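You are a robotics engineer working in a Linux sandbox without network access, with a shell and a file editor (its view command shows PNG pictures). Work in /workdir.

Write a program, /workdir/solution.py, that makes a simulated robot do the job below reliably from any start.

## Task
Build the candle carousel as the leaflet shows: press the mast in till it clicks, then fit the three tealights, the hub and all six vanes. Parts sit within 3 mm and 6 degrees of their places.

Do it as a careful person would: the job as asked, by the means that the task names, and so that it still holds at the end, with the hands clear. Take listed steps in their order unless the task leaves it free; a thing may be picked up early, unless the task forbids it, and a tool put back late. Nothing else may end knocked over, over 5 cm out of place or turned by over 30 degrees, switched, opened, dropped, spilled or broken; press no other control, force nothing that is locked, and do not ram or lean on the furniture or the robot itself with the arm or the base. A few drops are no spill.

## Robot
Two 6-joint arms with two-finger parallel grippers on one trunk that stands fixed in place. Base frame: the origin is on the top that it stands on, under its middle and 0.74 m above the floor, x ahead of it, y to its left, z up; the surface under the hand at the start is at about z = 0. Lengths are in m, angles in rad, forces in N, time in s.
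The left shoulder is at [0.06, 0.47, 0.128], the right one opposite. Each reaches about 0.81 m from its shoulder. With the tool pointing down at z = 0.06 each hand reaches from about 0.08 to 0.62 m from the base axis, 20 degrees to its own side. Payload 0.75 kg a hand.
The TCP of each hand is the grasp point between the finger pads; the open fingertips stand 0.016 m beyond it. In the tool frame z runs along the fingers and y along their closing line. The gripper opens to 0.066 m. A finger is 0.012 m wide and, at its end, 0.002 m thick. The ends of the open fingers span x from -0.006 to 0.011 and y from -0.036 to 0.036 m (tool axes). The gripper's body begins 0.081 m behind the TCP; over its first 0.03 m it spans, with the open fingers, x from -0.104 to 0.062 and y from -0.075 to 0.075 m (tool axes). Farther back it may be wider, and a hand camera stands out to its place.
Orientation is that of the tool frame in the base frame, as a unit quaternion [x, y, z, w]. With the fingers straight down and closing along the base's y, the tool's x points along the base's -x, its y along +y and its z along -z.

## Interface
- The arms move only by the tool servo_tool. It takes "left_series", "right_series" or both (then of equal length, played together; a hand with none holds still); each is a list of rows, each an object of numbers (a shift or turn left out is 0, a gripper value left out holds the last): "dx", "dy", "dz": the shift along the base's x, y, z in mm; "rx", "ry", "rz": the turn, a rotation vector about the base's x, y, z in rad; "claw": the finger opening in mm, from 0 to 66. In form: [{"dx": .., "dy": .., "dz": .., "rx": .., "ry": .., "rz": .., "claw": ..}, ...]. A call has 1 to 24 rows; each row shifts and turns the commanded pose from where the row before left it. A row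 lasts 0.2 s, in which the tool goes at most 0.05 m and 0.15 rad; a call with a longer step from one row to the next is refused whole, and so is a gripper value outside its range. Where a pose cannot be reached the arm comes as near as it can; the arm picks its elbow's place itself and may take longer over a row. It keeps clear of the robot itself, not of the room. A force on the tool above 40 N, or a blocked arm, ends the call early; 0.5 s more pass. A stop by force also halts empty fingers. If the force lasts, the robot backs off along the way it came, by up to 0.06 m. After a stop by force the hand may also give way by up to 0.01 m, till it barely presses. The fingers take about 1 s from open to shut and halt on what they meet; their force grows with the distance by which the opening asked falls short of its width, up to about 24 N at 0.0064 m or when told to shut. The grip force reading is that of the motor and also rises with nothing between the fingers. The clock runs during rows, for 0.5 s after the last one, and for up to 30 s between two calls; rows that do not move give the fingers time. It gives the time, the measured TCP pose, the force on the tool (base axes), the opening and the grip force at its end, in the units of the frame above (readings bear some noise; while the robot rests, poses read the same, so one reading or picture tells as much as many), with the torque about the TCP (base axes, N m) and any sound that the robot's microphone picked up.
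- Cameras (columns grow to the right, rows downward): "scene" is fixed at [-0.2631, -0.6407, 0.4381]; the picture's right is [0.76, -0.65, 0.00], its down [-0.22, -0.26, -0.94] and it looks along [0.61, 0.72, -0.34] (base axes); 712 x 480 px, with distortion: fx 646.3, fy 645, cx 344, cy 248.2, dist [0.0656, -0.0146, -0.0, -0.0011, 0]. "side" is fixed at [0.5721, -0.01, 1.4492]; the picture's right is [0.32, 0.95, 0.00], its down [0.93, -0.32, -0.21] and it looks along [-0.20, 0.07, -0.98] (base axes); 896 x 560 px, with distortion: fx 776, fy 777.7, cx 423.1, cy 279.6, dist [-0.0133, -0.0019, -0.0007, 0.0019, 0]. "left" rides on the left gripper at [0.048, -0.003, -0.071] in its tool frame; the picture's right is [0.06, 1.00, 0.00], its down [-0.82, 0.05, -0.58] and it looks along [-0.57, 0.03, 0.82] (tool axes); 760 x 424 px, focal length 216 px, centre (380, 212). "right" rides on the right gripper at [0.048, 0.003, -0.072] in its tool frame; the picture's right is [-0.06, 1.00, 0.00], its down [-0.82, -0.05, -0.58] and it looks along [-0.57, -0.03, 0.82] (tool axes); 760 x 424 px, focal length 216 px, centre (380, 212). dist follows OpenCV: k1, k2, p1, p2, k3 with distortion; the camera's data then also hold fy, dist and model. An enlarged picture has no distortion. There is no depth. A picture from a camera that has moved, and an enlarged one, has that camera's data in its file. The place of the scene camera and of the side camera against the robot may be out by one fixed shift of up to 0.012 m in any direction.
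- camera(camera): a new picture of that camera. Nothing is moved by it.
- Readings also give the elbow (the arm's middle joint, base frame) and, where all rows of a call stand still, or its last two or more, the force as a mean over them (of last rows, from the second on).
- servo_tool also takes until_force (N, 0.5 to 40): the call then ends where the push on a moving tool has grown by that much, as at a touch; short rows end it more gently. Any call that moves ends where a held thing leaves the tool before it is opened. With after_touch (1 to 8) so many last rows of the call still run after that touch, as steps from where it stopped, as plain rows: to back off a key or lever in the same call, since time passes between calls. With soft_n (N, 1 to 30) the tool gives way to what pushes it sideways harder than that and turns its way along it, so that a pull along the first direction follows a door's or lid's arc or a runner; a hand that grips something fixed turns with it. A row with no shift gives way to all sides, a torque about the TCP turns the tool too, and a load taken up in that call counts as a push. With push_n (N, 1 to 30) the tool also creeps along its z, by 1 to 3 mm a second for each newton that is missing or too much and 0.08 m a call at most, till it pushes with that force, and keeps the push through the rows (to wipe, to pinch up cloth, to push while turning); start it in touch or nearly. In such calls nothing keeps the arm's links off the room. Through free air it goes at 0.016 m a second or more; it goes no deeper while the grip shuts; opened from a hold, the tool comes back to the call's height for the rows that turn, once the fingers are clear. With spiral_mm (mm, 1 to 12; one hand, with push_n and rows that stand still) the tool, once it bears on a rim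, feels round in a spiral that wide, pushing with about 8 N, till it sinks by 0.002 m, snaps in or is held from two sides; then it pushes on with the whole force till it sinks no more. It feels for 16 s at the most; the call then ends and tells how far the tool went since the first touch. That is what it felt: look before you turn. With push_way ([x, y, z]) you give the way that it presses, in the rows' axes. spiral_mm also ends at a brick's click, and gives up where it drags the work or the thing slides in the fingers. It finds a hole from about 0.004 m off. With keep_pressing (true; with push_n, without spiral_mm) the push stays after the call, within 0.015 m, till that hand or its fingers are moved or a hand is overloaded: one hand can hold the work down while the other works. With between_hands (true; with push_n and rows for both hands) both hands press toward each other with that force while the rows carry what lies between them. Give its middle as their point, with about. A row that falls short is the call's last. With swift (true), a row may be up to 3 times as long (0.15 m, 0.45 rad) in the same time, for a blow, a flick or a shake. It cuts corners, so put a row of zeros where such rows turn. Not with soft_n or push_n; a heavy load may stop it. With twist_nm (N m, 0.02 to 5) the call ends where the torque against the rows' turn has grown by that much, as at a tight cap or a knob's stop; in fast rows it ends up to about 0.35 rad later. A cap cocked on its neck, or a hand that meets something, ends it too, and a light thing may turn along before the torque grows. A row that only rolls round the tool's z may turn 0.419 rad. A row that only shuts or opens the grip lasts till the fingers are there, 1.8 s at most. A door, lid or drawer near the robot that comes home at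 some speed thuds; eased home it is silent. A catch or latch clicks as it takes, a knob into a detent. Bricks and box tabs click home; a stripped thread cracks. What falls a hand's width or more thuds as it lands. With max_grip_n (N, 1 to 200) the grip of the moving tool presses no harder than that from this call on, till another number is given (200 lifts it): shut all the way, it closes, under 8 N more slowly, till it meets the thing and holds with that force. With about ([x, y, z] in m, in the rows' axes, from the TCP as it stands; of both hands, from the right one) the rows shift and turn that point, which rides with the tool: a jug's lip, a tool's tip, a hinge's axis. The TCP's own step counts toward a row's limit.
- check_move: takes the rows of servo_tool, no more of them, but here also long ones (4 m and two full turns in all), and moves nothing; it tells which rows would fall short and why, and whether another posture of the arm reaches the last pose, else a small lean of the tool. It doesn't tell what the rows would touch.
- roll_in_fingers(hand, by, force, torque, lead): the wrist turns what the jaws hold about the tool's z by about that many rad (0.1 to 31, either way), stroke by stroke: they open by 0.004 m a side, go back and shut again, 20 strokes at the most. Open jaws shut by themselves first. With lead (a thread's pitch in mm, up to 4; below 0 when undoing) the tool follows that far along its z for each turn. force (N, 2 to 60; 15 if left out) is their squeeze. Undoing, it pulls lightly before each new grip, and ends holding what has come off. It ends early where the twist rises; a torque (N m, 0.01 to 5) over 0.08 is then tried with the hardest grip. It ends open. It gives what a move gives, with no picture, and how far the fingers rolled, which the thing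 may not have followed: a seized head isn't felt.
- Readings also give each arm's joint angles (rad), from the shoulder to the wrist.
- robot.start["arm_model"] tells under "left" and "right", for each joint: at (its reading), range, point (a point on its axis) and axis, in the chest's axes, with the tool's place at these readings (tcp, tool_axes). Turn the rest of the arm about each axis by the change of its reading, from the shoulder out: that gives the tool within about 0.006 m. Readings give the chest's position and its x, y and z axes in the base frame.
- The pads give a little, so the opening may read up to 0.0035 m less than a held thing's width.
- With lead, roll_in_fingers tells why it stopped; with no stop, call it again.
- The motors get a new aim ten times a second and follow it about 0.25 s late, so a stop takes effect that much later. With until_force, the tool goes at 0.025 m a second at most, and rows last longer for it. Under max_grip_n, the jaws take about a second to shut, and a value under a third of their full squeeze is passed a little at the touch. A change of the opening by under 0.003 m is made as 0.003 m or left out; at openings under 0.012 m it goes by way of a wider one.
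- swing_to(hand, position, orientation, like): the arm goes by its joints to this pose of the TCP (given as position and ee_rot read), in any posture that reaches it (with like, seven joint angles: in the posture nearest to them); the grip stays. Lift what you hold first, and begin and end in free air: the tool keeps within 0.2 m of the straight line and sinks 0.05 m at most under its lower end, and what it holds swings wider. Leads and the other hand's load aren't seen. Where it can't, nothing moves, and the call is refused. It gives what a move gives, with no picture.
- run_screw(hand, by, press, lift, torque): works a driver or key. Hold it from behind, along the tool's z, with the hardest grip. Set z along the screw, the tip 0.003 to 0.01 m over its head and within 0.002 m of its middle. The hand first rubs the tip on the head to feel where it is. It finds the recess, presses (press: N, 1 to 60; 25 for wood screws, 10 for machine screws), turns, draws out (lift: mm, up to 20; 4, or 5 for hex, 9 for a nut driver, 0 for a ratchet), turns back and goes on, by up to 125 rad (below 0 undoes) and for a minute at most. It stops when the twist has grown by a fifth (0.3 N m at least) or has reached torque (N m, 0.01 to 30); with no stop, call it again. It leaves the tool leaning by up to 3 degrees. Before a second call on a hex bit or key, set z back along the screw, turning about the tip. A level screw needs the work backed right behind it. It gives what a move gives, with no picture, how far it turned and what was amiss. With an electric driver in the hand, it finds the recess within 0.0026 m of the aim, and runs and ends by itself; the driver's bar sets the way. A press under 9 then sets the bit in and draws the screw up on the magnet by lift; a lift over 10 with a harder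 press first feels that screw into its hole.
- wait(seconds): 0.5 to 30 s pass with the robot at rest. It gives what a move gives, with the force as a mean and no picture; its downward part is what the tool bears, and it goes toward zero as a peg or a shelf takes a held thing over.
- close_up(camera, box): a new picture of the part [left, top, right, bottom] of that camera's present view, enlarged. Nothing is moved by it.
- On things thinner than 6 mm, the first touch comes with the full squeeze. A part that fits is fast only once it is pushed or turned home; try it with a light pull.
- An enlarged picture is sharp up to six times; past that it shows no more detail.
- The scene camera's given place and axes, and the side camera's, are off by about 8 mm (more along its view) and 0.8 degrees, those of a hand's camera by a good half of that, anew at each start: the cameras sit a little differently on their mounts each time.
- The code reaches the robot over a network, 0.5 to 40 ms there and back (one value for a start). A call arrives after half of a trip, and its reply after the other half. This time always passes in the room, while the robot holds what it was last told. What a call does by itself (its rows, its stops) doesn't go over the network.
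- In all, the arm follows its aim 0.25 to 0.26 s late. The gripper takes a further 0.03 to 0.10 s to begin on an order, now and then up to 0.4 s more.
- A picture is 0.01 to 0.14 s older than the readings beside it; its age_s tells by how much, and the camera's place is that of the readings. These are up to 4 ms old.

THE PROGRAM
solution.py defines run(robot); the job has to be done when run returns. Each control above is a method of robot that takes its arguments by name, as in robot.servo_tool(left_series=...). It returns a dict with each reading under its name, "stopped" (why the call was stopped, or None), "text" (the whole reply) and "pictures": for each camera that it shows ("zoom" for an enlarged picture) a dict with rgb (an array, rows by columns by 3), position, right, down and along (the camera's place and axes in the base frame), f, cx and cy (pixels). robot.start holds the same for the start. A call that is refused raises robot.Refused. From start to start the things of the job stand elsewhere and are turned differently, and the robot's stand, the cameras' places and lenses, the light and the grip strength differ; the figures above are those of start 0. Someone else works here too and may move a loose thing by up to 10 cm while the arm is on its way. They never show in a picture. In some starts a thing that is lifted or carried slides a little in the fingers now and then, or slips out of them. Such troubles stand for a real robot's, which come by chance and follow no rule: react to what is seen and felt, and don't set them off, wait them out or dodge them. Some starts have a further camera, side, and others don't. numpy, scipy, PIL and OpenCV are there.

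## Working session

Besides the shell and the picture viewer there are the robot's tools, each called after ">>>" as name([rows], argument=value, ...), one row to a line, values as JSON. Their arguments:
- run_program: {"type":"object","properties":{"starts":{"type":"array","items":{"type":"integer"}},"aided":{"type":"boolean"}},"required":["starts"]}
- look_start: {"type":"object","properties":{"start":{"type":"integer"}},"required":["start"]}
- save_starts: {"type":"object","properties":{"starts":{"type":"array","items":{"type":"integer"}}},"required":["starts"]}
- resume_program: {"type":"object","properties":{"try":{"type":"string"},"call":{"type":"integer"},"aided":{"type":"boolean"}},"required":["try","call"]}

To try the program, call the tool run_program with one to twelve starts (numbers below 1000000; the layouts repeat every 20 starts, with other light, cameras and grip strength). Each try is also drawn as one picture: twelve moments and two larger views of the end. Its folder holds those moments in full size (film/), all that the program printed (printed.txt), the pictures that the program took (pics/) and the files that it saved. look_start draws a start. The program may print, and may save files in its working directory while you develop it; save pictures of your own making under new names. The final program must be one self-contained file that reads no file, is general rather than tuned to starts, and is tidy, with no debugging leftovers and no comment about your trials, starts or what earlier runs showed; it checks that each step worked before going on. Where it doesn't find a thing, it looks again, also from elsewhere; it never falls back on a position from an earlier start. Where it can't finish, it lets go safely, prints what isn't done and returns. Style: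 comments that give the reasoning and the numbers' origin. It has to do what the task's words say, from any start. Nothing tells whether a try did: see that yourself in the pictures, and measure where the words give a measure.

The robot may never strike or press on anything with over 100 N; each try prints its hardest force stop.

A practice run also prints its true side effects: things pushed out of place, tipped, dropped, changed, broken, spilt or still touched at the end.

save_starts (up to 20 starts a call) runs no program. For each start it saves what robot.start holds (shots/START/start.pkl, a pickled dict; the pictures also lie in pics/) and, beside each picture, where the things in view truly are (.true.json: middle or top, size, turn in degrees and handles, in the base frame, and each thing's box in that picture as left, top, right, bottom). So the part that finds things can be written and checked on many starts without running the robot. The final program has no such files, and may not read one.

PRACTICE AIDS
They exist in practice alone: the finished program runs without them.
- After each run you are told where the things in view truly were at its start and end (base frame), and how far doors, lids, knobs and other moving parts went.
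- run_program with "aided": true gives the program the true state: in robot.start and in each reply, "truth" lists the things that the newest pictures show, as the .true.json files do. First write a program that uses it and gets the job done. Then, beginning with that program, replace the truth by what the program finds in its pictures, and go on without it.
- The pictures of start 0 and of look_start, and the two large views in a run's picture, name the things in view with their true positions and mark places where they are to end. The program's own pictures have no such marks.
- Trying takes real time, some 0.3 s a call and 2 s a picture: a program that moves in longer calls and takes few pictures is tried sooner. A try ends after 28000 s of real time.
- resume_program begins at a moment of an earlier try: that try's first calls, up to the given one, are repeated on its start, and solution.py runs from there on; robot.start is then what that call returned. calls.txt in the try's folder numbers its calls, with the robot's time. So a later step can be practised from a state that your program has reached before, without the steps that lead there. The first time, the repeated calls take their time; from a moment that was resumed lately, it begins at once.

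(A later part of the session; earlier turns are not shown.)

```bash
cd /workdir; cat src/i_grasps.py
```

```text
# --------------------------------------------------------------------------
# Ways to hold each part, and which of them an arm can use where
# --------------------------------------------------------------------------

HOVER = 0.045           # how far back from a grasp the hand stops to look
LIFT = 0.035            # takes a peg out of its hole and over the blocks beside it
OVER = 0.016            # how far over a seat's mouth a part is held for a look
SPARE_OPENINGS = (0.016, 0.011, 0.007, 0.005)       # beyond a part's width: ample, and for tight places
LEAST_GAP = 1.5 * MM    # about twice the error of a corrected move
MEETING_TURNS = Rotation.from_euler("ZXY", list(itertools.product((-40, -20, 0, 20, 40), (-25, 0, 25), range(0, 360, 30))),
                                    degrees=True).as_matrix()


class Grasp:
    """`hold` is the tool's pose in the part's frame; `seats` tells if the part may be put in its place so."""

    def __init__(self, hold, width, cost=0.0, seats=True):
        self.hold, self.width, self.cost, self.seats = hold, width, cost, seats


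def pinches(centre, closing, approach, width, depth, leans, cost=0.0, seats=True):
    """Grasps on one pair of faces (mm), leaning about the closing line, with the camera on either side.

    The fingertips go `depth` beyond the centre.
    """
    for lean in leans:
        z = rot(closing * lean * DEG) @ approach
        for y in (closing, -closing):
            R = np.c_[np.cross(y, z), y, z]
            hold = frame(R, (np.array(centre) + depth * z) * MM - R @ TIP)
            yield Grasp(hold, width * MM, cost + 0.5 * (lean / 45) ** 2, seats)


def mast_grasps():
    for azimuth in range(0, 180, 20):
        for grasp in pinches((0, 0, 112), heading(azimuth), -Z, 12.5, 3, range(-90, 91, 15)):
            # The camera can't see the foot from straight above it.
            grasp.cost += 3 * (np.linalg.norm(apply(grasp.hold, [0.048, 0, -0.072])[:2]) < 0.035)
            yield grasp
        yield from pinches((0, 0, 60), heading(azimuth), -Z, 12.5, 3, (-120, -90, -60, 60, 90, 120), 1, False)


def hub_grasps():
    for azimuth in range(0, 180, 20):
        yield from pinches((0, 0, 24), heading(azimuth), -Z, 15, 3, range(-45, 46, 15))
        yield from pinches((0, 0, 5), heading(azimuth), Z, 56.2, 3, range(-60, 61, 30), 1, False)


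def tealight_grasps():
    """Across the lobes, or from a straight flank to the lobe opposite."""
    for azimuth in (90, 135, 225):
        closing = heading(azimuth)
        extent = CUP @ closing[:2]
        lobe = CUP[np.argmax(extent)]
        along = lobe - closing[:2] * (lobe @ closing[:2] - (extent.max() + extent.min()) / 2)
        yield from pinches((*along, CUP_HEIGHT - 4), closing, -Z, np.ptp(extent), 3, range(-50, 51, 10))
        # For one that has fallen over.
        yield from pinches((*along, 6), closing, Z, np.ptp(extent), 3, range(-100, 101, 25), 1, False)


def vane_grasps():
    for x in (2, 7, 12):
        yield from pinches((x, 0, 8), Y, -Z, SHANK_WIDTH, 3, range(-60, 61, 15), 0.02 * x)
    for x in (13, 27):
        yield from pinches((x, 0, 3), Y, Z, SHANK_WIDTH, 2, range(-45, 46, 15), 0.5, False)
    for side in (1, -1):
        for x, z, width, cost in ((14, 0, SHANK_HEIGHT, 0.5), (10, 0, SHANK_HEIGHT, 0.7),
                                  (0, -PEG_LENGTH, SHANK_HEIGHT + PEG_LENGTH, 1)):
            yield from pinches((x, side, z + width / 2), Z, -side * Y, width, 2, range(-45, 46, 15), cost, False)
        yield from pinches((0, side, -8), X, -side * Y, 7, 2, range(-30, 31, 15), 1, False)
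    # Across the shank's edges, for one that lies aslant.
    for roll in (-60, -35, -17, 17, 35, 60):
        closing = rot(roll * DEG * X) @ Z
        width = np.abs(closing) @ [0, SHANK_WIDTH, SHANK_HEIGHT]
        for side in (1, -1):
            yield from pinches((14, 0, SHANK_HEIGHT / 2), closing, side * np.cross(X, closing), width, 2.5,
                               range(-40, 41, 20), 1.2, False)
    for closing, width in ((X, 7), (Y, 5)):
        yield from pinches((0, 0, -9), closing, Z, width, 3, range(-60, 61, 20), 0.6, False)
    # On the petal, 9 mm in from its edge, which leaves all of the shank free for the other hand.
    R = PETAL[:3, :3]
    for x, y, inward in ((40, 8, -90), (40, -8, 90), (54, 5, -130), (54, -5, 130), (57, 0, 180)):
        centre = apply(PETAL, np.array([x, y, 0]) * MM) / MM
        yield from pinches(centre, R @ Z, R @ heading(inward), 1.7, 1, range(-30, 31, 15), 0.2, False)


@functools.cache
def grasps_of(name):
    """Those of a part's grasps in which the closing fingers meet nothing but the two faces."""
    grasps = {"mast": mast_grasps, "hub": hub_grasps, "tealight": tealight_grasps, "vane": vane_grasps}[name]()
    return [g for g in grasps
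            if gap_to_hand(inverse(g.hold), SHAPES[name], fingers_shape(round(g.width / MM + 3)), 0.01) > 0.5 * MM]


class Reach:
    """An arm at a part with a grasp: the tool's pose, the angles at the hover before it, and how far to open."""

    def __init__(self, arm, grasp, tool, hover, cost, seat=None):
        self.arm, self.grasp, self.tool, self.hover, self.cost, self.seat = arm, grasp, tool, hover, cost, seat
        self.opening = None


def awkwardness(q):
    """Grows toward a straight elbow or wrist, where the calibration and the control are at their worst."""
    return 0.08 / (q[..., 2] - 0.4) + 0.08 / (np.abs(q[..., 4]) - 0.15) + 0.04 * q[..., 3] ** 2


def reaches(arm, grasps, pose, up, seat=None):
    """The grasps of a part at a pose that are in an arm's reach, also `up` higher and drawn back."""
    if not grasps:
        return []
    tools = pose @ np.array([g.hold for g in grasps])
    q = arm.angles(np.array([tools, tools @ shift(z=-HOVER), shift(z=up) @ tools]), 1)
    cost = awkwardness(q[0]) + np.where(np.abs(q - q[0]).max((0, 2)) < 0.8, 0, np.nan)
    cost += seat.cost if seat else 0
    return [Reach(arm, g, tools[k], q[1 if seat is None else 2, k], cost[k] + g.cost / 2, seat)
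            for k, g in enumerate(grasps) if np.isfinite(cost[k])]


def cheapest(options, check, count, tries=150):
    """Check options from the cheapest on, till `count` have passed; the check may add to their cost."""
    passed = []
    for option in sorted(options, key=lambda o: o.cost)[:tries]:
        if len(passed) >= count and option.cost > passed[count - 1].cost:
            break
        if check(option):
            passed = sorted(passed + [option], key=lambda o: o.cost)
    return passed[:count]


class Seat:
    """Where a part is to go: a pose on a support, entered from `depth` above; the hub may first have to `spin`."""

    def __init__(self, support, local, depth, cost=0.0, spin=0.0):
        self.support, self.local, self.depth, self.cost, self.spin = support, local, depth, cost, spin

    @property
    def pose(self):
        return self.support.pose @ turn(Z, self.spin) @ self.local


class Pair:
    """A pick and a placing; with a `meeting`, they are for different hands."""

    def __init__(self, pick, placing):
        self.pick, self.placing, self.meeting = pick, placing, None

    @property
    def cost(self):
        return self.pick.cost + self.placing.cost + (self.meeting[0].cost if self.meeting else 0)


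def beside(grasp):
    """How far to open a hand that is close beside the other."""
    return min(max(grasp.width + 0.013, 0.016), WIDE_OPEN)


@functools.cache
def hands_apart(first, second):
    """Whether either of two hands can come and go while the other holds the same part."""
    for mine, theirs in ((first, second), (second, first)):
        fingers = fingers_shape(round(beside(mine) / MM))
        for back, shape in itertools.product((0, 0.012, 0.028), (fingers_shape(round(theirs.width / MM)), GRIPPER)):
            if gap_to_hand(inverse(mine.hold @ shift(z=-back)) @ theirs.hold, shape, fingers, 0.005) < 2.5 * LEAST_GAP:
                return False
    return True


def about_mast(angle):
    return BASE_POSE @ turn(Z, angle) @ inverse(BASE_POSE)


class Planner:
    def __init__(self, scene):
        self.scene, self.arms = scene, scene.arms
        self.setbacks = 0       # since the last part was fitted

    def whim(self, count=None):
        """Random costs that grow with repeated setbacks, so that a plan that fails isn't tried for ever."""
        return 0.5 * np.clip(self.setbacks - 1, 0, 4) * self.scene.rng.random(count)

    def has_room(self, reach, thing):
        """Whether the hand fits round the part and can come and go; chooses the opening."""
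        arm, scene = reach.arm, self.scene
        # A part that is already held a little deeper than planned may drop the last bit into its seat.
        tool = shift(z=0.004 * (arm.held is thing)) @ reach.tool
        pose = tool @ inverse(reach.grasp.hold)
        others = [t for t in scene.standing() if t is not thing]
        if reach.seat and reach.seat.spin:
            others = [Thing(t.name, t.shape, about_mast(reach.seat.spin) @ t.pose) if t in scene.rotor() else t for t in others]
        best = -1
        for spare in SPARE_OPENINGS:
            opening = min(max(reach.grasp.width + spare, 0.014), WIDE_OPEN)
            gap = 1
            for back in (0, 0.012, 0.028):
                if gap > 0:
                    gap = min(gap, scene.hand_gap(tool @ shift(z=-back), opening,
                                                  others + [Thing(thing.name, thing.shape, pose)]))
            if gap > best + 1 * MM:
                best, reach.opening = gap, opening
            if gap > 2 * LEAST_GAP:
                break
        # If there is no other way to get at a part, the tapered fingers may brush what is beside it.
        least = 0.1 * MM if thing.hemmed_in and not reach.seat else LEAST_GAP
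        if best < least or scene.hand_gap(shift(z=0.02) @ reach.tool, reach.grasp.width, others) < least:
            return False
        link_gap = scene.link_gap(arm, np.array([arm.angles(reach.tool, 1), reach.hover])).min()
        reach.cost += LEAST_GAP / best + max(0.05 - link_gap, 0) / 0.05 + self.whim()
        return link_gap > 0.012

    def picks(self, arm, thing, grasps, count):
        return cheapest(self.ways_to_take(arm, thing, grasps), lambda reach: self.has_room(reach, thing), count)

    def ways_to_take(self, arm, thing, grasps):
        options = reaches(arm, grasps, thing.pose, LIFT)
        for reach in options:
            reach.cost += 2 * ((arm, reach.grasp) in thing.shunned)
        return options

    def placings(self, arm, thing, grasps, seats):
        """For each grasp that can, its best way to a seat."""
        options = [reach for seat in seats for reach in reaches(arm, grasps, seat.pose, seat.depth + OVER, seat)]
        for reach in options:
            reach.cost += 2 * ((arm, reach.grasp) in thing.shunned)
        return [best for grasp in grasps for best in
                cheapest([o for o in options if o.grasp is grasp], lambda reach: self.has_room(reach, thing), 1, 3)]

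    def direct(self, thing, seats, holding=None, check=lambda pair: True):
        """The best pick (or the grasp that a hand is `holding`) and placing in one grasp; None if there is none."""
        grasps, pairs = [g for g in grasps_of(thing.name) if g.seats], []
        for arm in [holding.arm] if holding else self.arms:
            picks = {reach.grasp: reach for reach in ([holding] if holding else self.ways_to_take(arm, thing, grasps))}
            pairs += [Pair(picks[placing.grasp], placing) for seat in seats
                      for placing in reaches(arm, list(picks), seat.pose, seat.depth + OVER, seat)]
        room, best, checks = {holding: True}, None, 0
        for pair in sorted(pairs, key=lambda p: p.cost):
            if best and pair.cost >= best.cost or checks > 150:
                break
            for reach in (pair.pick, pair.placing):
                if reach not in room:
                    room[reach], checks = self.has_room(reach, thing), checks + 0.25
                if not room[reach]:
                    break
            else:
                if not best or pair.cost < best.cost:
                    checks += 1
                    if check(pair) and (not best or pair.cost < best.cost):
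                        best = pair
        return best

    def spots(self, thing):
        """Free places on the board, in reach of both arms, to stand a part on."""
        others = cKDTree(np.vstack([apply(t.pose, t.shape.corners)[:, :2] for t in self.scene.standing() if t is not thing]))
        spots = []
        for x, y in itertools.product((-0.13, -0.1, -0.06), np.arange(-0.2, 0.21, 0.04)):
            free = min(others.query([x, y])[0], math.hypot(x - self.scene.base.pose[0, 3], y) - BASE_RADIUS * MM)
            if free > thing.shape.radius + 0.008:
                spots.append((abs(y) + 0.2 * max(0.05 - free, 0) / 0.05, x, y))
        return [Seat(self.scene.board, shift(x, y, BOARD_TOP) @ turn(Z, spin * DEG), 0.0, cost)
                for cost, x, y in sorted(spots)[:4] for spin in range(0, 360, 30)]

    def by_way_of_board(self, thing, seats, holding=None):
        """A pick, and a place to stand the part on from which another grasp can seat it."""
        onward = {}

        def leads_on(pair):
            spot = pair.placing.seat
            if spot not in onward and len(onward) < 16:
                pose, thing.pose = thing.pose, spot.pose
                onward[spot] = self.direct(thing, seats)
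                thing.pose = pose
            return onward.get(spot) is not None

        return self.direct(thing, self.spots(thing), holding, leads_on)

    def meeting(self, giver, given, taker, taken, thing):
        """Where two hands can hold a part at once, with these grasps: (giver's reach, taker's reach), or None."""
        scene = self.scene
        # The hands face each other across the robot, and neither points upward.
        z1, z2 = given.hold[:3, 2], taken.hold[:3, 2]
        across = unit(z1 - z2)
        down = unit(np.cross(across, np.cross(z1 + z2 + 0.01 * given.hold[:3, 0], across)))
        toward = SIDE[giver.side] * Y
        R = (MEETING_TURNS @ np.c_[toward, -Z, np.cross(toward, -Z)] @ np.c_[across, down, np.cross(across, down)].T)
        R = R[((R @ z1)[:, 2] < 0.2) & ((R @ z2)[:, 2] < 0.2)]
        middle = (giver.calibration.base[1, 3] + taker.calibration.base[1, 3]) / 2
        places = np.array(list(itertools.product((-0.17, -0.11, -0.03), middle + np.arange(-2, 3) * 0.11, (0.08, 0.13, 0.2, 0.27))))
        places = places[np.minimum(scene.cloud().query(places)[0], scene.room_gap(places)) > 0.05]
        poses = np.tile(np.eye(4), (len(places), len(R), 1, 1))
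        poses[..., :3, :3], poses[..., :3, 3] = R, places[:, None] - R @ thing.shape.centre
        poses = poses.reshape(-1, 4, 4)
        hands = (giver, given), (taker, taken)
        # Low is better: what slips from there stays near.
        cost = 4 * poses[:, 2, 3] + self.whim(len(poses))
        cost += sum(awkwardness(arm.angles(poses @ grasp.hold, 1)) for arm, grasp in hands)
        order = np.argsort(cost)[:min(600, np.isfinite(cost).sum())]
        for batch in np.split(order, range(40, len(order), 40)):
            q = np.array([arm.angles(np.array([poses[batch] @ g.hold, poses[batch] @ g.hold @ shift(z=-HOVER)]), 1)
                          for arm, g in hands])
            free = np.abs(q[:, 0] - q[:, 1]).max((0, 2)) < 0.8
            for (arm, grasp), angles in zip(hands, q):
                if free.any():
                    free[free] = scene.arm_gap(arm, angles[:, free], beside(grasp), False, False).min(0) > ROUTE_MARGIN
            for k in np.flatnonzero(free):
                pose, points = poses[batch[k]], apply(poses[batch[k]], thing.shape.outposts())
                balls = [arm_balls(arm, q[i, 0, k], beside(grasp), False) for i, (arm, grasp) in enumerate(hands)]
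                if (min(scene.room_gap(points).min(), scene.cloud().query(points)[0].min()) > ROUTE_MARGIN + 4 * MM
                        and min(ball_gap(*(b[:LINK_BALLS] for b in balls[i]), *balls[1 - i]) for i in (0, 1)) > 0.01):
                    both = (Reach(giver, given, pose @ given.hold, q[0, 0, k], cost[batch[k]]),
                            Reach(taker, taken, pose @ taken.hold, q[1, 1, k], 0))
                    both[0].opening, both[1].opening = beside(given), beside(taken)
                    return both
        return None

    def from_hand_to_hand(self, thing, seats, holding=None, twice=False):
        """A pick for one hand (or the grasp it is `holding`), and a placing for the other, that can meet.

        A vane whose shank the first grasp blocks is passed `twice`: first to a pinch on its petal.
        """
        grasps, pairs = grasps_of(thing.name), []
        for giver in [holding.arm] if holding else self.arms:
            picks = [holding] if holding else self.picks(giver, thing, grasps, 14)
            placings = picks and self.placings(giver if twice else giver.other, thing, [g for g in grasps if g.seats], seats)
            if twice and placings:
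                last = min(placings, key=lambda reach: reach.cost)
                placings = [Reach(giver.other, g, None, None, last.cost + g.cost + 2 * ((giver.other, g) in thing.shunned), last.seat)
                            for g in grasps if g.width < 3 * MM and hands_apart(g, last.grasp)]
            pairs += [Pair(pick, placing) for pick in picks for placing in placings]
        pairs = (p for p in sorted(pairs, key=lambda p: p.cost) if hands_apart(p.pick.grasp, p.placing.grasp))
        best = None
        for count, pair in enumerate(itertools.islice(pairs, 25)):
            if best and (count > 5 or pair.cost + 0.8 > best.cost):
                break
            pair.meeting = self.meeting(pair.pick.arm, pair.pick.grasp, pair.placing.arm, pair.placing.grasp, thing)
            if pair.meeting and (not best or pair.cost < best.cost):
                best = pair
        return best

    def plan(self, thing, seats, holding=None):
        """How to get a part nearer to its seat: in one grasp if possible, else in two."""
        pair = self.direct(thing, seats, holding) if not holding or holding.grasp.seats else None
        if not pair and thing.shape in (TEALIGHT, HUB) and (not holding or holding.grasp.seats):
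            pair = self.by_way_of_board(thing, seats, holding)
        return (pair or self.from_hand_to_hand(thing, seats, holding)
                or (self.from_hand_to_hand(thing, seats, holding, True) if thing.shape is VANE else None))

    def drag(self, arm, tool, angle):
        """Angles that carry a tool round the mast, as far toward `angle` as the arm can go and draw back from.

        Also gives how far the hub then turns: the open fingers travel about 12 degrees before they meet the shank.
        """
        play = math.copysign(12 * DEG, angle)
        spins = np.linspace(0, angle + play, 2 + int(abs(angle + play) / 0.1))
        tools = np.array([about_mast(spin) @ tool for spin in spins])
        q = arm.angles(np.array([tools, tools @ shift(z=-HOVER)]), 1)
        steady = np.abs(np.diff(q, axis=1, prepend=q[:, :1])).max((0, 2)) < 0.3
        count = np.cumprod(steady).sum()
        if count:
            centres, radii = arm_balls(arm, q[:, :count])
            count = np.cumprod((self.scene.room_gap(centres) - radii).min((0, 2)) > 0.01).sum()
        spin = spins[max(count - 1, 0)]
        return q[0, 1:count], spin - play if abs(spin) > abs(play) else 0.0

    def crank(self, arms, angle):
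        """The best reach round a seated vane's shank for turning the hub by about `angle`: (reach, vane), or None."""
        options = []
        for arm, vane in itertools.product(arms, self.scene.seated("vane")):
            for reach in reaches(arm, [g for g in grasps_of("vane") if g.seats], vane.pose, 0):
                done = abs(self.drag(arm, reach.tool, angle)[1])
                reach.cost, reach.vane = reach.cost + 3 * (abs(angle) - done), vane
                if done > min(abs(angle) / 2, 0.3):
                    options.append(reach)
        best = cheapest(options, lambda reach: self.has_room(reach, reach.vane), 1)
        return best[0] if best else None
```

```bash
cd /workdir; cat dev/xlib.py dev/x_full.py dev/build.py; cat dev/x_8.py; cat dev/tr.sh; cat dev/t76.py
```

```text
import sys,time,pickle,traceback,os
import threading, os, sys, time, signal, faulthandler
class Timeout(BaseException): pass
def watchdog(sec):
    def h(*a): raise Timeout()
    try:
        signal.signal(signal.SIGALRM,h);signal.alarm(int(sec))
    except Exception as e: print('no alarm',e)
    def kill():
        time.sleep(sec+60);sys.stdout.flush();os._exit(3)
    threading.Thread(target=kill,daemon=True).start()

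np.set_printoptions(precision=2,suppress=True,linewidth=170)
def dump_view(v):
    return dict(rgb=cv2.imencode('.png',v.rgb,[cv2.IMWRITE_PNG_COMPRESSION,1])[1],f=v.f,cx=v.middle[0]+.5,cy=v.middle[1]+.5,pose=v.pose,cast=v.cast,side=v.arm.side,read=v.read_angles,
      blockers=[(b.name,round(abs(b.shape.corners[:,1]).min()*2000),b.pose) for b in v.blockers])
def dump_cal(c):
    return {a.side:(a.calibration.nominal_base,a.calibration.nominal_mount,a.calibration.errors) for a in c.arms}
_logf=None;_P=None;_nv=0
def log(*a):
    global _logf
    if _logf is None:_logf=open('log.txt','w')
    print('%4d %5.0f'%(_P.n,_P.clock) if _P else '',*a,file=_logf,flush=True)
class Proxy:
    def __init__(s,r):
        global _P
        s.r=r;s.n=0;s.clock=0;s.start=r.start;s.Refused=r.Refused;_P=s;s.last=r.start;s.truth=r.start.get('truth');s.origin=s.truth and board_origin(s.truth)
    def __getattr__(s,k):
        f=getattr(s.r,k)
        def g(**a):
            s.n+=1;o=f(**a)
            if 'left_position' in o:s.clock=o['clock'];s.last=o
            if o.get('truth'):s.truth=o['truth']
            for t in o['text'].split('\n'):
                if any(w in t.lower() for w in('sound','heard','click','thud','microph','slip','left the')):log('TEXT',t)
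            return o
        return g
def tdump(t):return {k:(v if k!='seat' or v is None else (v.support.name,v.local,v.depth)) for k,v in t.__dict__.items() if k not in('shape','shunned')}
def keep(c,what,views=None,thing=None):
    global _nv
    if what=='view':
        _nv+=1;os.makedirs('views',exist_ok=True)
        pickle.dump(dict(views=[dump_view(v) for v in views],things=[tdump(t) for t in c.scene.things],index=[t is thing for t in c.scene.things].index(True) if any(t is thing for t in c.scene.things) else -1,n=_P.n,truth=_P.truth,origin=_P.origin),open('views/%03d.pkl'%_nv,'wb'));log('   view',_nv,truth_error(thing));return
    S=dict(n=_P.n,start=_P.start,last=_P.last,base=tdump(c.scene.base),parts=[tdump(t) for t in c.scene.parts],extra=getattr(c,'extra',None),
      arms=[dict(cal=a.calibration.__dict__,lag=a.lag.__dict__,held=c.scene.parts.index(a.held) if a.held else None,rest={k:v for k,v in a.__dict__.items() if k in('command','casts','grip')},grasp=a.grasp and a.grasp.__dict__) for a in c.arms])
    pickle.dump(S,open('state_%s.pkl'%what,'wb'));log('STATE',what,'call',_P.n)
def restore(robot,path,cls):
    S=pickle.load(open(path,'rb'));now=robot.start;p=Proxy(robot);p.start=S['start'];p.n=S['n'];c=cls(p)
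    c.scene.base.__dict__.update(S['base']);c.scene.parts=[]
    for d in S['parts']:
        t=Thing(d['name'],SHAPES[d['name']],d['pose']);t.__dict__.update(d);c.scene.parts.append(t)
    for t in c.scene.parts:
        if t.seat:t.seat=Seat([x for x in c.scene.things if x.name==t.seat[0]][0],*t.seat[1:])
    c.extra=S['extra']
    for a,d in zip(c.arms,S['arms']):
        a.calibration.__dict__.update(d['cal']);a.lag.__dict__.update(d['lag']);a.__dict__.update(d['rest']);a.grasp=d.get('grasp') and Grasp(**d['grasp']);a.held=None if d['held'] is None else c.scene.parts[d['held']]
        a.note(S['last'])
        if 'left_position' in now:log('resume offset',np.array(now[a.side+'_position'])-S['last'][a.side+'_position']);a.note(now)
    p.last=S['last'];return c
def guarded(f,sec=1500):
    watchdog(sec);t0=time.time()
    try:f()
    except (Exception,Timeout) as e:log(traceback.format_exc());print('EXC',repr(e))
    log('real',time.time()-t0,'cpu',time.process_time())

BBOX={'vane':np.array([.0411,0,.003]),'hub':np.array([0,0,.017]),'tealight':np.array([0,0,.012]),'mast':np.array([0,0,.075]),'base':np.array([0,0,.01])}
def things_of(T):return T['things'] if isinstance(T,dict) else T
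def board_origin(T):
    b=[t for t in things_of(T) if 'board' in t['name']];return np.r_[b[0]['centre'][:2],0] if b else None
def truth_error(f):
    try:
        if not _P.truth:return ''
        at=apply(f.pose,BBOX[f.name])+_P.origin
        t=min((t for t in things_of(_P.truth) if f.name in t['name']),key=lambda t:np.linalg.norm(at-t['centre']))
        dy=(yaw(f.pose)/DEG-t['yaw']+{'tealight':90,'base':-90}.get(f.name,0)+180)%360-180
        if f.name=='hub':dy=(dy+30)%60-30
        return 'ERR %s yaw %.1f tilt %.1f/%d true %s %d'%(np.round((at-t['centre'])/MM,1),dy*(f.name!='mast'),tilt(f.pose)/DEG,t['tilt'],np.round((t['centre']-_P.origin)/MM),t['yaw'])
    except Exception as e:return repr(e)
def describe(p):
    d=lambda r:'%s w%.0f lean%.0f c%.2f'%(r.arm.side[0],r.grasp.width*1e3,math.degrees(math.acos(np.clip(-r.tool[2,2],-1,1))) if r.tool is not None else -1,r.cost)
    s=p.placing.seat
    return '%s -> %s%s on %s yaw %.0f spin %.0f'%(d(p.pick),'MEET(%s) '%d(p.meeting[0]) if p.meeting else '',d(p.placing),s.support.name,yaw(s.pose)/DEG,s.spin/DEG)
_run=run
def run(robot):
    guarded(lambda:_run(Proxy(robot)),3300)
"""python3 dev/build.py [driver.py]  -> solution.py = src modules (+ xlib + dev driver); no driver = final (log lines stripped)"""
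import sys,glob,os,re
os.chdir('/workdir')
parts=[open(f).read().rstrip('\n') for f in sorted(glob.glob('src/*.py'))]
if len(sys.argv)>1:parts+=[open(f).read().rstrip('\n') for f in ['dev/xlib.py']+sys.argv[1:]]
s='\n\n\n'.join(parts)+'\n'
if len(sys.argv)==1:s=re.sub(r'(?m)^ *(log|keep)\(.*\n','',s)
open('solution.py','w').write(s)
import py_compile;py_compile.compile('solution.py',doraise=True,cfile='/tmp/x.pyc');print('built',len(open('solution.py').readlines()),'lines')
def run(robot):
    def f():
        c=restore(robot,'/workdir/runs/029_start66/state_vane0.pkl',Job)
        a=c.right
        for k in range(4):
            v=c.look(a,np.array([-0.01,0,0.16]),0.05);p0=v.pose.copy()
            fixed=[t for t in c.scene.things if t.name in('base','tealight')]
            fit=fit_edges([(v,t) for t in fixed],[v],c.scene.things,(60,40,30,20,12,8,5,3,2,1),prior(0.02,0.1))
            print(k,a.read_angles,a.reply['right_contact_force'],'%.2f'%fit.share,difference(p0,v.pose)/[MM,MM,MM,DEG,DEG,DEG])
            a.call(c.robot.wait,seconds=0.5)
    guarded(f,300)
#!/bin/bash
# troubles per run
for d in "$@"; do echo "== $d $(cat $d/printed.txt | head -3 | tr '\n' ' ') $(tail -1 $d/log.txt | cut -c1-24)"; grep -aE "(Trouble|Lost|Error|Timeout): |TEXT|absent|cut short" $d/log.txt | grep -av "heard: snap" | cut -c1-170 | uniq -c | head -14; done
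# relative error (held vane - hub) at aim, radial/tangential; and whether the entry then worked
import re,glob,sys,numpy as np
R=[]
for d in sys.argv[1:]:
    L=open(d+'/log.txt',errors='replace').read().split('\n');ev=eh=None;l17=None
    for i,l in enumerate(L):
        m=re.search(r'refit (\w+) share',l)
        if m:
            e=re.search(r'ERR \[(.*?)\] yaw (\S+) tilt (\S+)/(\d+) true \[(.*?)\] (\S+)',L[i+1])
            if e and m.group(1)=='vane':ev=np.array(e.group(1).split(),float);yw=np.radians(float(e.group(6)));dy=float(e.group(2));dt=float(e.group(3))-float(e.group(4))
            if e and m.group(1)=='hub':eh=np.array(e.group(1).split(),float)
        m=re.search(r'lowered to (17|7) \[(.*?)\]',l)
        if m and ev is not None and eh is not None:
            o=np.array(m.group(2).split(),float)
            if m.group(1)=='17':l17=o;continue
            r=np.array([np.cos(yw),np.sin(yw),0]);t=np.array([-r[1],r[0],0]);e=ev-eh
            R.append((e@r,e@t,e[2],l17@r,l17@t,o@r,o[2],dt))
R=np.array(R);bad=R[:,6]>4
np.set_printoptions(precision=2,suppress=True,linewidth=150)
print(len(R),bad.sum(),'cols: err r,t,z; off17 r,t; off7 r, dz, dtilt');print(R.mean(0),R.std(0));print(R[bad])
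true_r=R[:,3]-R[:,0]
for a,b in zip([-9,-1.5,-1,-.5,0,.5,1],[-1.5,-1,-.5,0,.5,1,9]):
    k=(true_r>a)&(true_r<=b);print(a,b,k.sum(),bad[k].sum())
```

```bash
cd /workdir; cat src/c_vision.py
```

```text
# --------------------------------------------------------------------------
# Pictures: colours, and fitting shapes to the edges that a picture shows
# --------------------------------------------------------------------------

def ramp(value, low, high):
    return np.clip((value - low) / (high - low), 0, 1)


def chroma(rgb):
    """log(R/G) and log(B/G), which hardly change with brightness; +8 tames the grain in shadows."""
    logs = np.log(rgb + np.float32(8))
    return logs[..., 0] - logs[..., 1], logs[..., 2] - logs[..., 1]


def likeness(colour, rgb, cast):
    """How much pixels look like a material, from 0 to 1.

    In chroma() the board lies at (-0.33, 0), petals near (0.42, 0.15), wood
    near (0.27, -0.38), brass near (0.23, -0.9) and wax near (1.2, 0.27).
    """
    a, b = chroma(rgb)
    a, b = a - cast[0], b - cast[1]
    bright = np.maximum(np.maximum(rgb[..., 0], rgb[..., 1]), rgb[..., 2])
    if colour == TEAL:
        return ramp(-a, 0.10, 0.20) * ramp(-np.abs(b), -0.3, -0.2) * ramp(bright, 20, 35)
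    if colour == PINK:
        return ramp(a, 0.05, 0.16) * ramp(b - 0.12 * a, 0.0, 0.045) * ramp(-a, -0.9, -0.7) * ramp(bright, 25, 45)
    if colour == WOOD:
        return ramp(-b, 0.13, 0.24) * ramp(a, -0.03, 0.08) * ramp(bright, 25, 45)
    if colour == BRASS:
        return 0.15 + 0.85 * ramp(-b, 0.2, 0.55)      # its edges mirror what is around
    if colour == CLEAR:
        return ramp(a, -0.22, -0.08) * np.maximum(ramp(a, 0.1, 0.3), ramp(-bright, -170, -130))
    if colour == WICK:
        return ramp(-a, -0.6, -0.35)
    if colour == RED:
        return ramp(a, 0.55, 0.85) * ramp(b, -0.2, -0.05)
    grey = ramp(-np.hypot(a, b), -0.24, -0.14)
    if colour == BLACK:
        return ramp(-np.hypot(a, b), -0.35, -0.22) * ramp(-bright, -105, -75) * ramp(a, -0.2, -0.1)
    return grey * ramp(bright, 50, 90) if colour == WHITE else grey


def colour_cast(rgb):
    """The camera's colour cast, from how the board departs from its usual colour."""
    pixels = rgb[::3, ::3].reshape(-1, 3).astype(np.float32)
    a, b = chroma(pixels)
    teal = (a < -0.17) & (np.abs(b) < 0.25) & (pixels[:, 1] > 60)
    return (np.median(a[teal]) + 0.33, np.median(b[teal])) if teal.sum() > 300 else None


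class Thing:
    def __init__(self, name, shape, pose):
        self.name, self.shape, self.pose = name, shape, pose
        self.information = prior(2 * MM, 2 * DEG)
        self.seat = None        # once it is in its place
        self.doubtful = False   # in its place, but not seen to be quite home
        self.shunned = set()    # grasps that have failed on it where it lies
        self.hemmed_in = False  # no grasp has the usual room
        self.seen_closely = False

    @property
    def middle(self):
        return apply(self.pose, self.shape.centre)


def unhidden(eye, points, things, colour=None):
    """Which world points no thing (of this colour) hides from the eye."""
    seen = np.ones(len(points), bool)
    # Stop a little short, or what a thing rests on would hide the edges that touch it.
    points = points + 1.5 * MM * unit(eye - points)
    rays = points - eye
    square = stack_dot(rays, rays)
    for thing in things:
        centre = apply(thing.pose, thing.shape.centre) - eye
        t = np.clip(rays @ centre / square, 0, 1)
        near = seen & (t * t * square - 2 * t * (rays @ centre) + centre @ centre < thing.shape.radius ** 2)
        if near.any():
            back = inverse(thing.pose)
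            seen[near] = ~thing.shape.hides(apply(back, eye), apply(back, points[near]), colour)
    return seen


class View:
    """A picture, with the pose of its camera (x right, y down, z along the view)."""

    def __init__(self, picture, pose, cast):
        self.rgb = np.ascontiguousarray(picture["rgb"], np.uint8)
        self.f, self.middle = float(picture["f"]), np.array([picture["cx"], picture["cy"]], float) - 0.5
        self.size = np.array(self.rgb.shape[1::-1])
        self.pose, self.cast = pose, cast
        self.blockers = []      # the robot's own parts, where they stood when this was taken
        self.masks = {}
        self._smooth = None

    @property
    def smooth(self):
        if self._smooth is None:
            self._smooth = cv2.GaussianBlur(self.rgb, (0, 0), 0.6)
        return self._smooth

    def project(self, points):
        local = (np.asarray(points) - self.pose[:3, 3]) @ self.pose[:3, :3]
        depth = local[..., 2]
        return self.f * local[..., :2] / np.maximum(depth, 1e-4)[..., None] + self.middle, depth

    def inside(self, pixels, depth, margin=2):
        return (depth > 0.01) & np.all((pixels > margin) & (pixels < self.size - 1 - margin), axis=-1)

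    def rays(self, pixels):
        flat = (np.asarray(pixels, float) - self.middle) / self.f
        return unit(np.concatenate([flat, np.ones(flat.shape[:-1] + (1,))], -1) @ self.pose[:3, :3].T)

    def on_plane(self, pixels, z):
        rays = self.rays(pixels)
        return self.pose[:3, 3] + rays * ((z - self.pose[2, 3]) / np.minimum(rays[..., 2], -1e-3))[..., None]

    def mask(self, colour):
        if colour not in self.masks:
            like = likeness(colour, self.smooth.astype(np.float32), self.cast)
            self.masks[colour] = (like * 255).astype(np.uint8)
        return self.masks[colour]

    def sample(self, pixels):
        grid = np.asarray(pixels, np.float32)
        return cv2.remap(self.smooth, grid[..., 0], grid[..., 1], cv2.INTER_LINEAR,
                         borderMode=cv2.BORDER_REPLICATE).astype(np.float32)

    def unhidden(self, points, things):
        return unhidden(self.pose[:3, 3], points, list(things) + self.blockers)

    def forget(self):
        """Free the memory that can be worked out again."""
        self.masks, self._smooth = {}, None


def visible_edges(view, thing, others, limit=450):
    """Edge points of a thing that should show: world points, pixels, outward picture normals, ..."""
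    shape, R = thing.shape, thing.pose[:3, :3]
    to_eye = unit(apply(inverse(thing.pose), view.pose[:3, 3]) - shape.points)
    face1, face2 = stack_dot(to_eye, shape.normal1), stack_dot(to_eye, shape.normal2)
    outline = face1 * face2 < 0
    # A fold counts only where both faces show some width.
    index = np.flatnonzero(outline | (shape.fold & (np.minimum(face1, face2) > 0.2)))
    points = apply(thing.pose, shape.points[index])
    pixels, depth = view.project(points)
    keep = view.inside(pixels, depth)
    keep[keep] = view.unhidden(apply(thing.pose, shape.probes[index[keep]]), [thing] + list(others))
    keep = np.flatnonzero(keep)
    if len(keep) > limit:
        keep = keep[np.linspace(0, len(keep) - 1, limit).astype(int)]
    index, points, pixels, depth = index[keep], points[keep], pixels[keep], depth[keep]
    along = view.project(points + 0.1 * MM * shape.along[index] @ R.T)[0] - pixels
    normals = unit(np.c_[along[:, 1], -along[:, 0]])
    out = view.project(points + 0.1 * MM * (shape.normal1[index] + shape.normal2[index]) @ R.T)[0] - pixels
    normals *= np.where(stack_dot(normals, out) < 0, -1, 1)[:, None]
    # In front of its own colour an outline is as faint as a fold; a stronger edge near it would be the wrong one.
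    outline = outline[index]
    for colour in (WOOD, PINK):
        k = np.flatnonzero(outline & (shape.colour[index] == colour) & ~shape.in_hole[index])
        behind = view.pose[:3, 3] + view.rays(pixels[k] + 2 * normals[k]) * (1.3 * depth[k, None] + 0.05)
        outline[k] = unhidden(view.pose[:3, 3], behind, [thing] + list(others), colour)
    return points, pixels, normals, depth, index, outline


def match_edges(view, thing, others, reach):
    """Look across every visible model edge, up to `reach` (m), for the real one."""
    points, pixels, normals, depth, index, outline = visible_edges(view, thing, others)
    if len(points) < 3:
        return None
    shape = thing.shape
    span = np.clip(reach * view.f / depth, 2.0, 60.0)
    steps = np.arange(-int(span.max()) - 4, int(span.max()) + 5)
    across = pixels[:, None] + steps[None, :, None] * normals[:, None]
    sideways = np.c_[-normals[:, 1], normals[:, 0]][:, None]
    rgb = (view.sample(across - sideways) + view.sample(across) + view.sample(across + sideways)) / 3
    step = np.linalg.norm(rgb[:, 2:] - rgb[:, :-2], axis=2) / 2
    like = np.empty(rgb.shape[:2], np.float32)
    colours = shape.colour[index]
    for colour in np.unique(colours):
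        like[colours == colour] = likeness(colour, rgb[colours == colour], view.cast)
    # Columns from here on stand for steps[3:-3].
    before, here, after = step[:, 1:-3], step[:, 2:-2], step[:, 3:-1]
    inner, outer = (like[:, :-6] + like[:, 1:-5]) / 2, (like[:, 5:-1] + like[:, 6:]) / 2
    brightness = rgb.sum(2)
    darker = brightness[:, 5:-1] < brightness[:, 1:-5]
    plausible = np.where(outline[:, None], (0.04 + inner) * (1.25 - outer), 0.3 * inner * outer)
    # A hole shows its shaded wall, or else what lies under it.
    plausible = np.where(shape.in_hole[index, None], inner * np.maximum(darker, 1 - outer), plausible)
    # The fingers' own outline is no edge of anything behind them.
    if BLACK not in colours:
        black = likeness(BLACK, rgb, view.cast) * ramp(-brightness, -170, -120)
        plausible *= np.where(shape.in_hole[index, None], 1, 1 - 0.9 * black[:, 6:])
    strength = here / (here + 5) * plausible * (here >= before) * (here > after) * (here > 1.5)
    offsets = steps[3:-3]
    nearness = np.exp(-(offsets / span[:, None]) ** 2) * (np.abs(offsets) <= span[:, None])
    rows, best = np.arange(len(points)), np.argmax(strength * nearness, axis=1)
    b, h, a = before[rows, best], here[rows, best], after[rows, best]
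    offset = offsets[best] + np.clip((a - b) / (2 * np.maximum(2 * h - a - b, 1e-3)), -0.5, 0.5)
    weight = np.clip(strength[rows, best] * 1.5, 0, 1) * (nearness[rows, best] > 0)
    return dict(view=view, thing=thing, local=shape.points[index], normals=normals, weight=weight, span=span,
                goal=stack_dot(normals, pixels) + offset, outline=outline, in_hole=shape.in_hole[index],
                colours=colours, depth=depth)


def edge_rows(match, pivot):
    """Misfit (px) of matched edges, and its change with a small motion of the thing about a pivot."""
    view, normals = match["view"], match["normals"]
    points = apply(match["thing"].pose, match["local"])
    pixels, depth = view.project(points)
    flat = (pixels - view.middle) / view.f
    slope = np.c_[normals, -stack_dot(normals, flat)] @ view.pose[:3, :3].T * (view.f / depth)[:, None]
    return match["goal"] - stack_dot(normals, pixels), np.c_[slope, np.cross(points - pivot, slope)]


class Fit:
    """The outcome of a fit: the share of the outline found, how many of its points should show, the certainty."""

    def __init__(self, share=0.0, count=0, information=None, matches=()):
        self.share, self.count, self.matches = share, count, matches
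        self.agreement = np.mean(np.concatenate([m["good"] * m["weight"] for m in matches])) if matches else 0.0
        self.information = np.zeros((6, 6)) if information is None else information

    def doubt(self):
        """Standard deviation of the place (m) and the turn (rad), in their worst directions."""
        spread = np.linalg.inv(self.information + np.diag([1e2] * 3 + [1.0] * 3))
        return tuple(math.sqrt(np.linalg.eigvalsh(spread[s, s])[-1]) for s in (slice(0, 3), slice(3, 6)))


def prior(place, angle):
    """Information matrix of a belief with these standard deviations (one number, or one per axis)."""
    return np.diag(1 / np.r_[np.broadcast_to(place, 3), np.broadcast_to(angle, 3)] ** 2)


def fit_edges(pairs, movers, scene, reaches, belief, expected=None):
    """Move `movers` (things, or views) as one body till the (view, thing) pairs agree.

    `reaches` are the search widths (mm) of the rounds. `belief` is the
    information that the first mover has the `expected` pose (or its present one).
    """
    lead = movers[0]
    expected = lead.pose.copy() if expected is None else expected
    sign = -1 if isinstance(lead, View) else 1
    matches, information = [], np.zeros((6, 6))
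    for reach in reaches:
        matches = [match_edges(view, thing, [t for t in scene if t is not thing], reach * MM) for view, thing in pairs]
        matches = [m for m in matches if m]
        if not matches:
            return Fit()
        for narrowing in (1.0, 0.7, 0.5):
            information, pull = np.zeros((6, 6)), np.zeros(6)
            for m in matches:
                misfit, jacobian = edge_rows(m, lead.pose[:3, 3])
                width = np.maximum(m["span"] * narrowing, 1.3)
                # An edge is found to about a third of a pixel, and neighbouring
                # points err alike, so that about six of them count as one.
                variance = 6 * (0.35 ** 2 + (m["thing"].shape.fuzz * m["view"].f / m["depth"]) ** 2)
                weight = m["weight"] * np.clip(1 - (misfit / width) ** 2, 0, 1) ** 2 / variance
                information += jacobian.T @ (jacobian * weight[:, None])
                pull += sign * jacobian.T @ (weight * misfit)
            step = np.linalg.solve(information + belief, pull + belief @ difference(lead.pose, expected))
            pivot = lead.pose[:3, 3]
            motion = frame(rot(step[3:]), pivot + step[:3]) @ shift(*-pivot)
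            for mover in movers:
                mover.pose = motion @ mover.pose
    found = count = 0
    for m in matches:
        tolerance = np.maximum(1.0, 0.45 * MM * m["view"].f / m["depth"])
        m["good"] = (np.abs(edge_rows(m, lead.pose[:3, 3])[0]) < tolerance) & (m["weight"] > 0.1)
        found, count = found + m["good"][m["outline"]].sum(), count + m["outline"].sum()
    return Fit(found / max(count, 1), count, information, matches)
```

```bash
cd /workdir; ls runs | sed 's/_start.*//' | uniq -c | tail -15; for d in runs/02[3-9]_* runs/03*; do grep -aE "TEXT" $d/log.txt 2>/dev/null | grep -av "heard: snap" | sed "s|^|$(basename $d) |" | cut -c1-200; done | head -50; df -h /workdir | tail -1
```

```text
      1 016
      1 017
      2 018
      1 019
      4 020
      4 021
      4 022
      4 023
      8 024
     12 025
      1 027
      1 028
     12 029
      1 030
     12 031
025_start54  395   665 TEXT heard: thud
029_start63  432   711 TEXT heard: thud
031_start69  152   200 TEXT heard: thud
/dev/vda        252G   10G   72G  13% /
```

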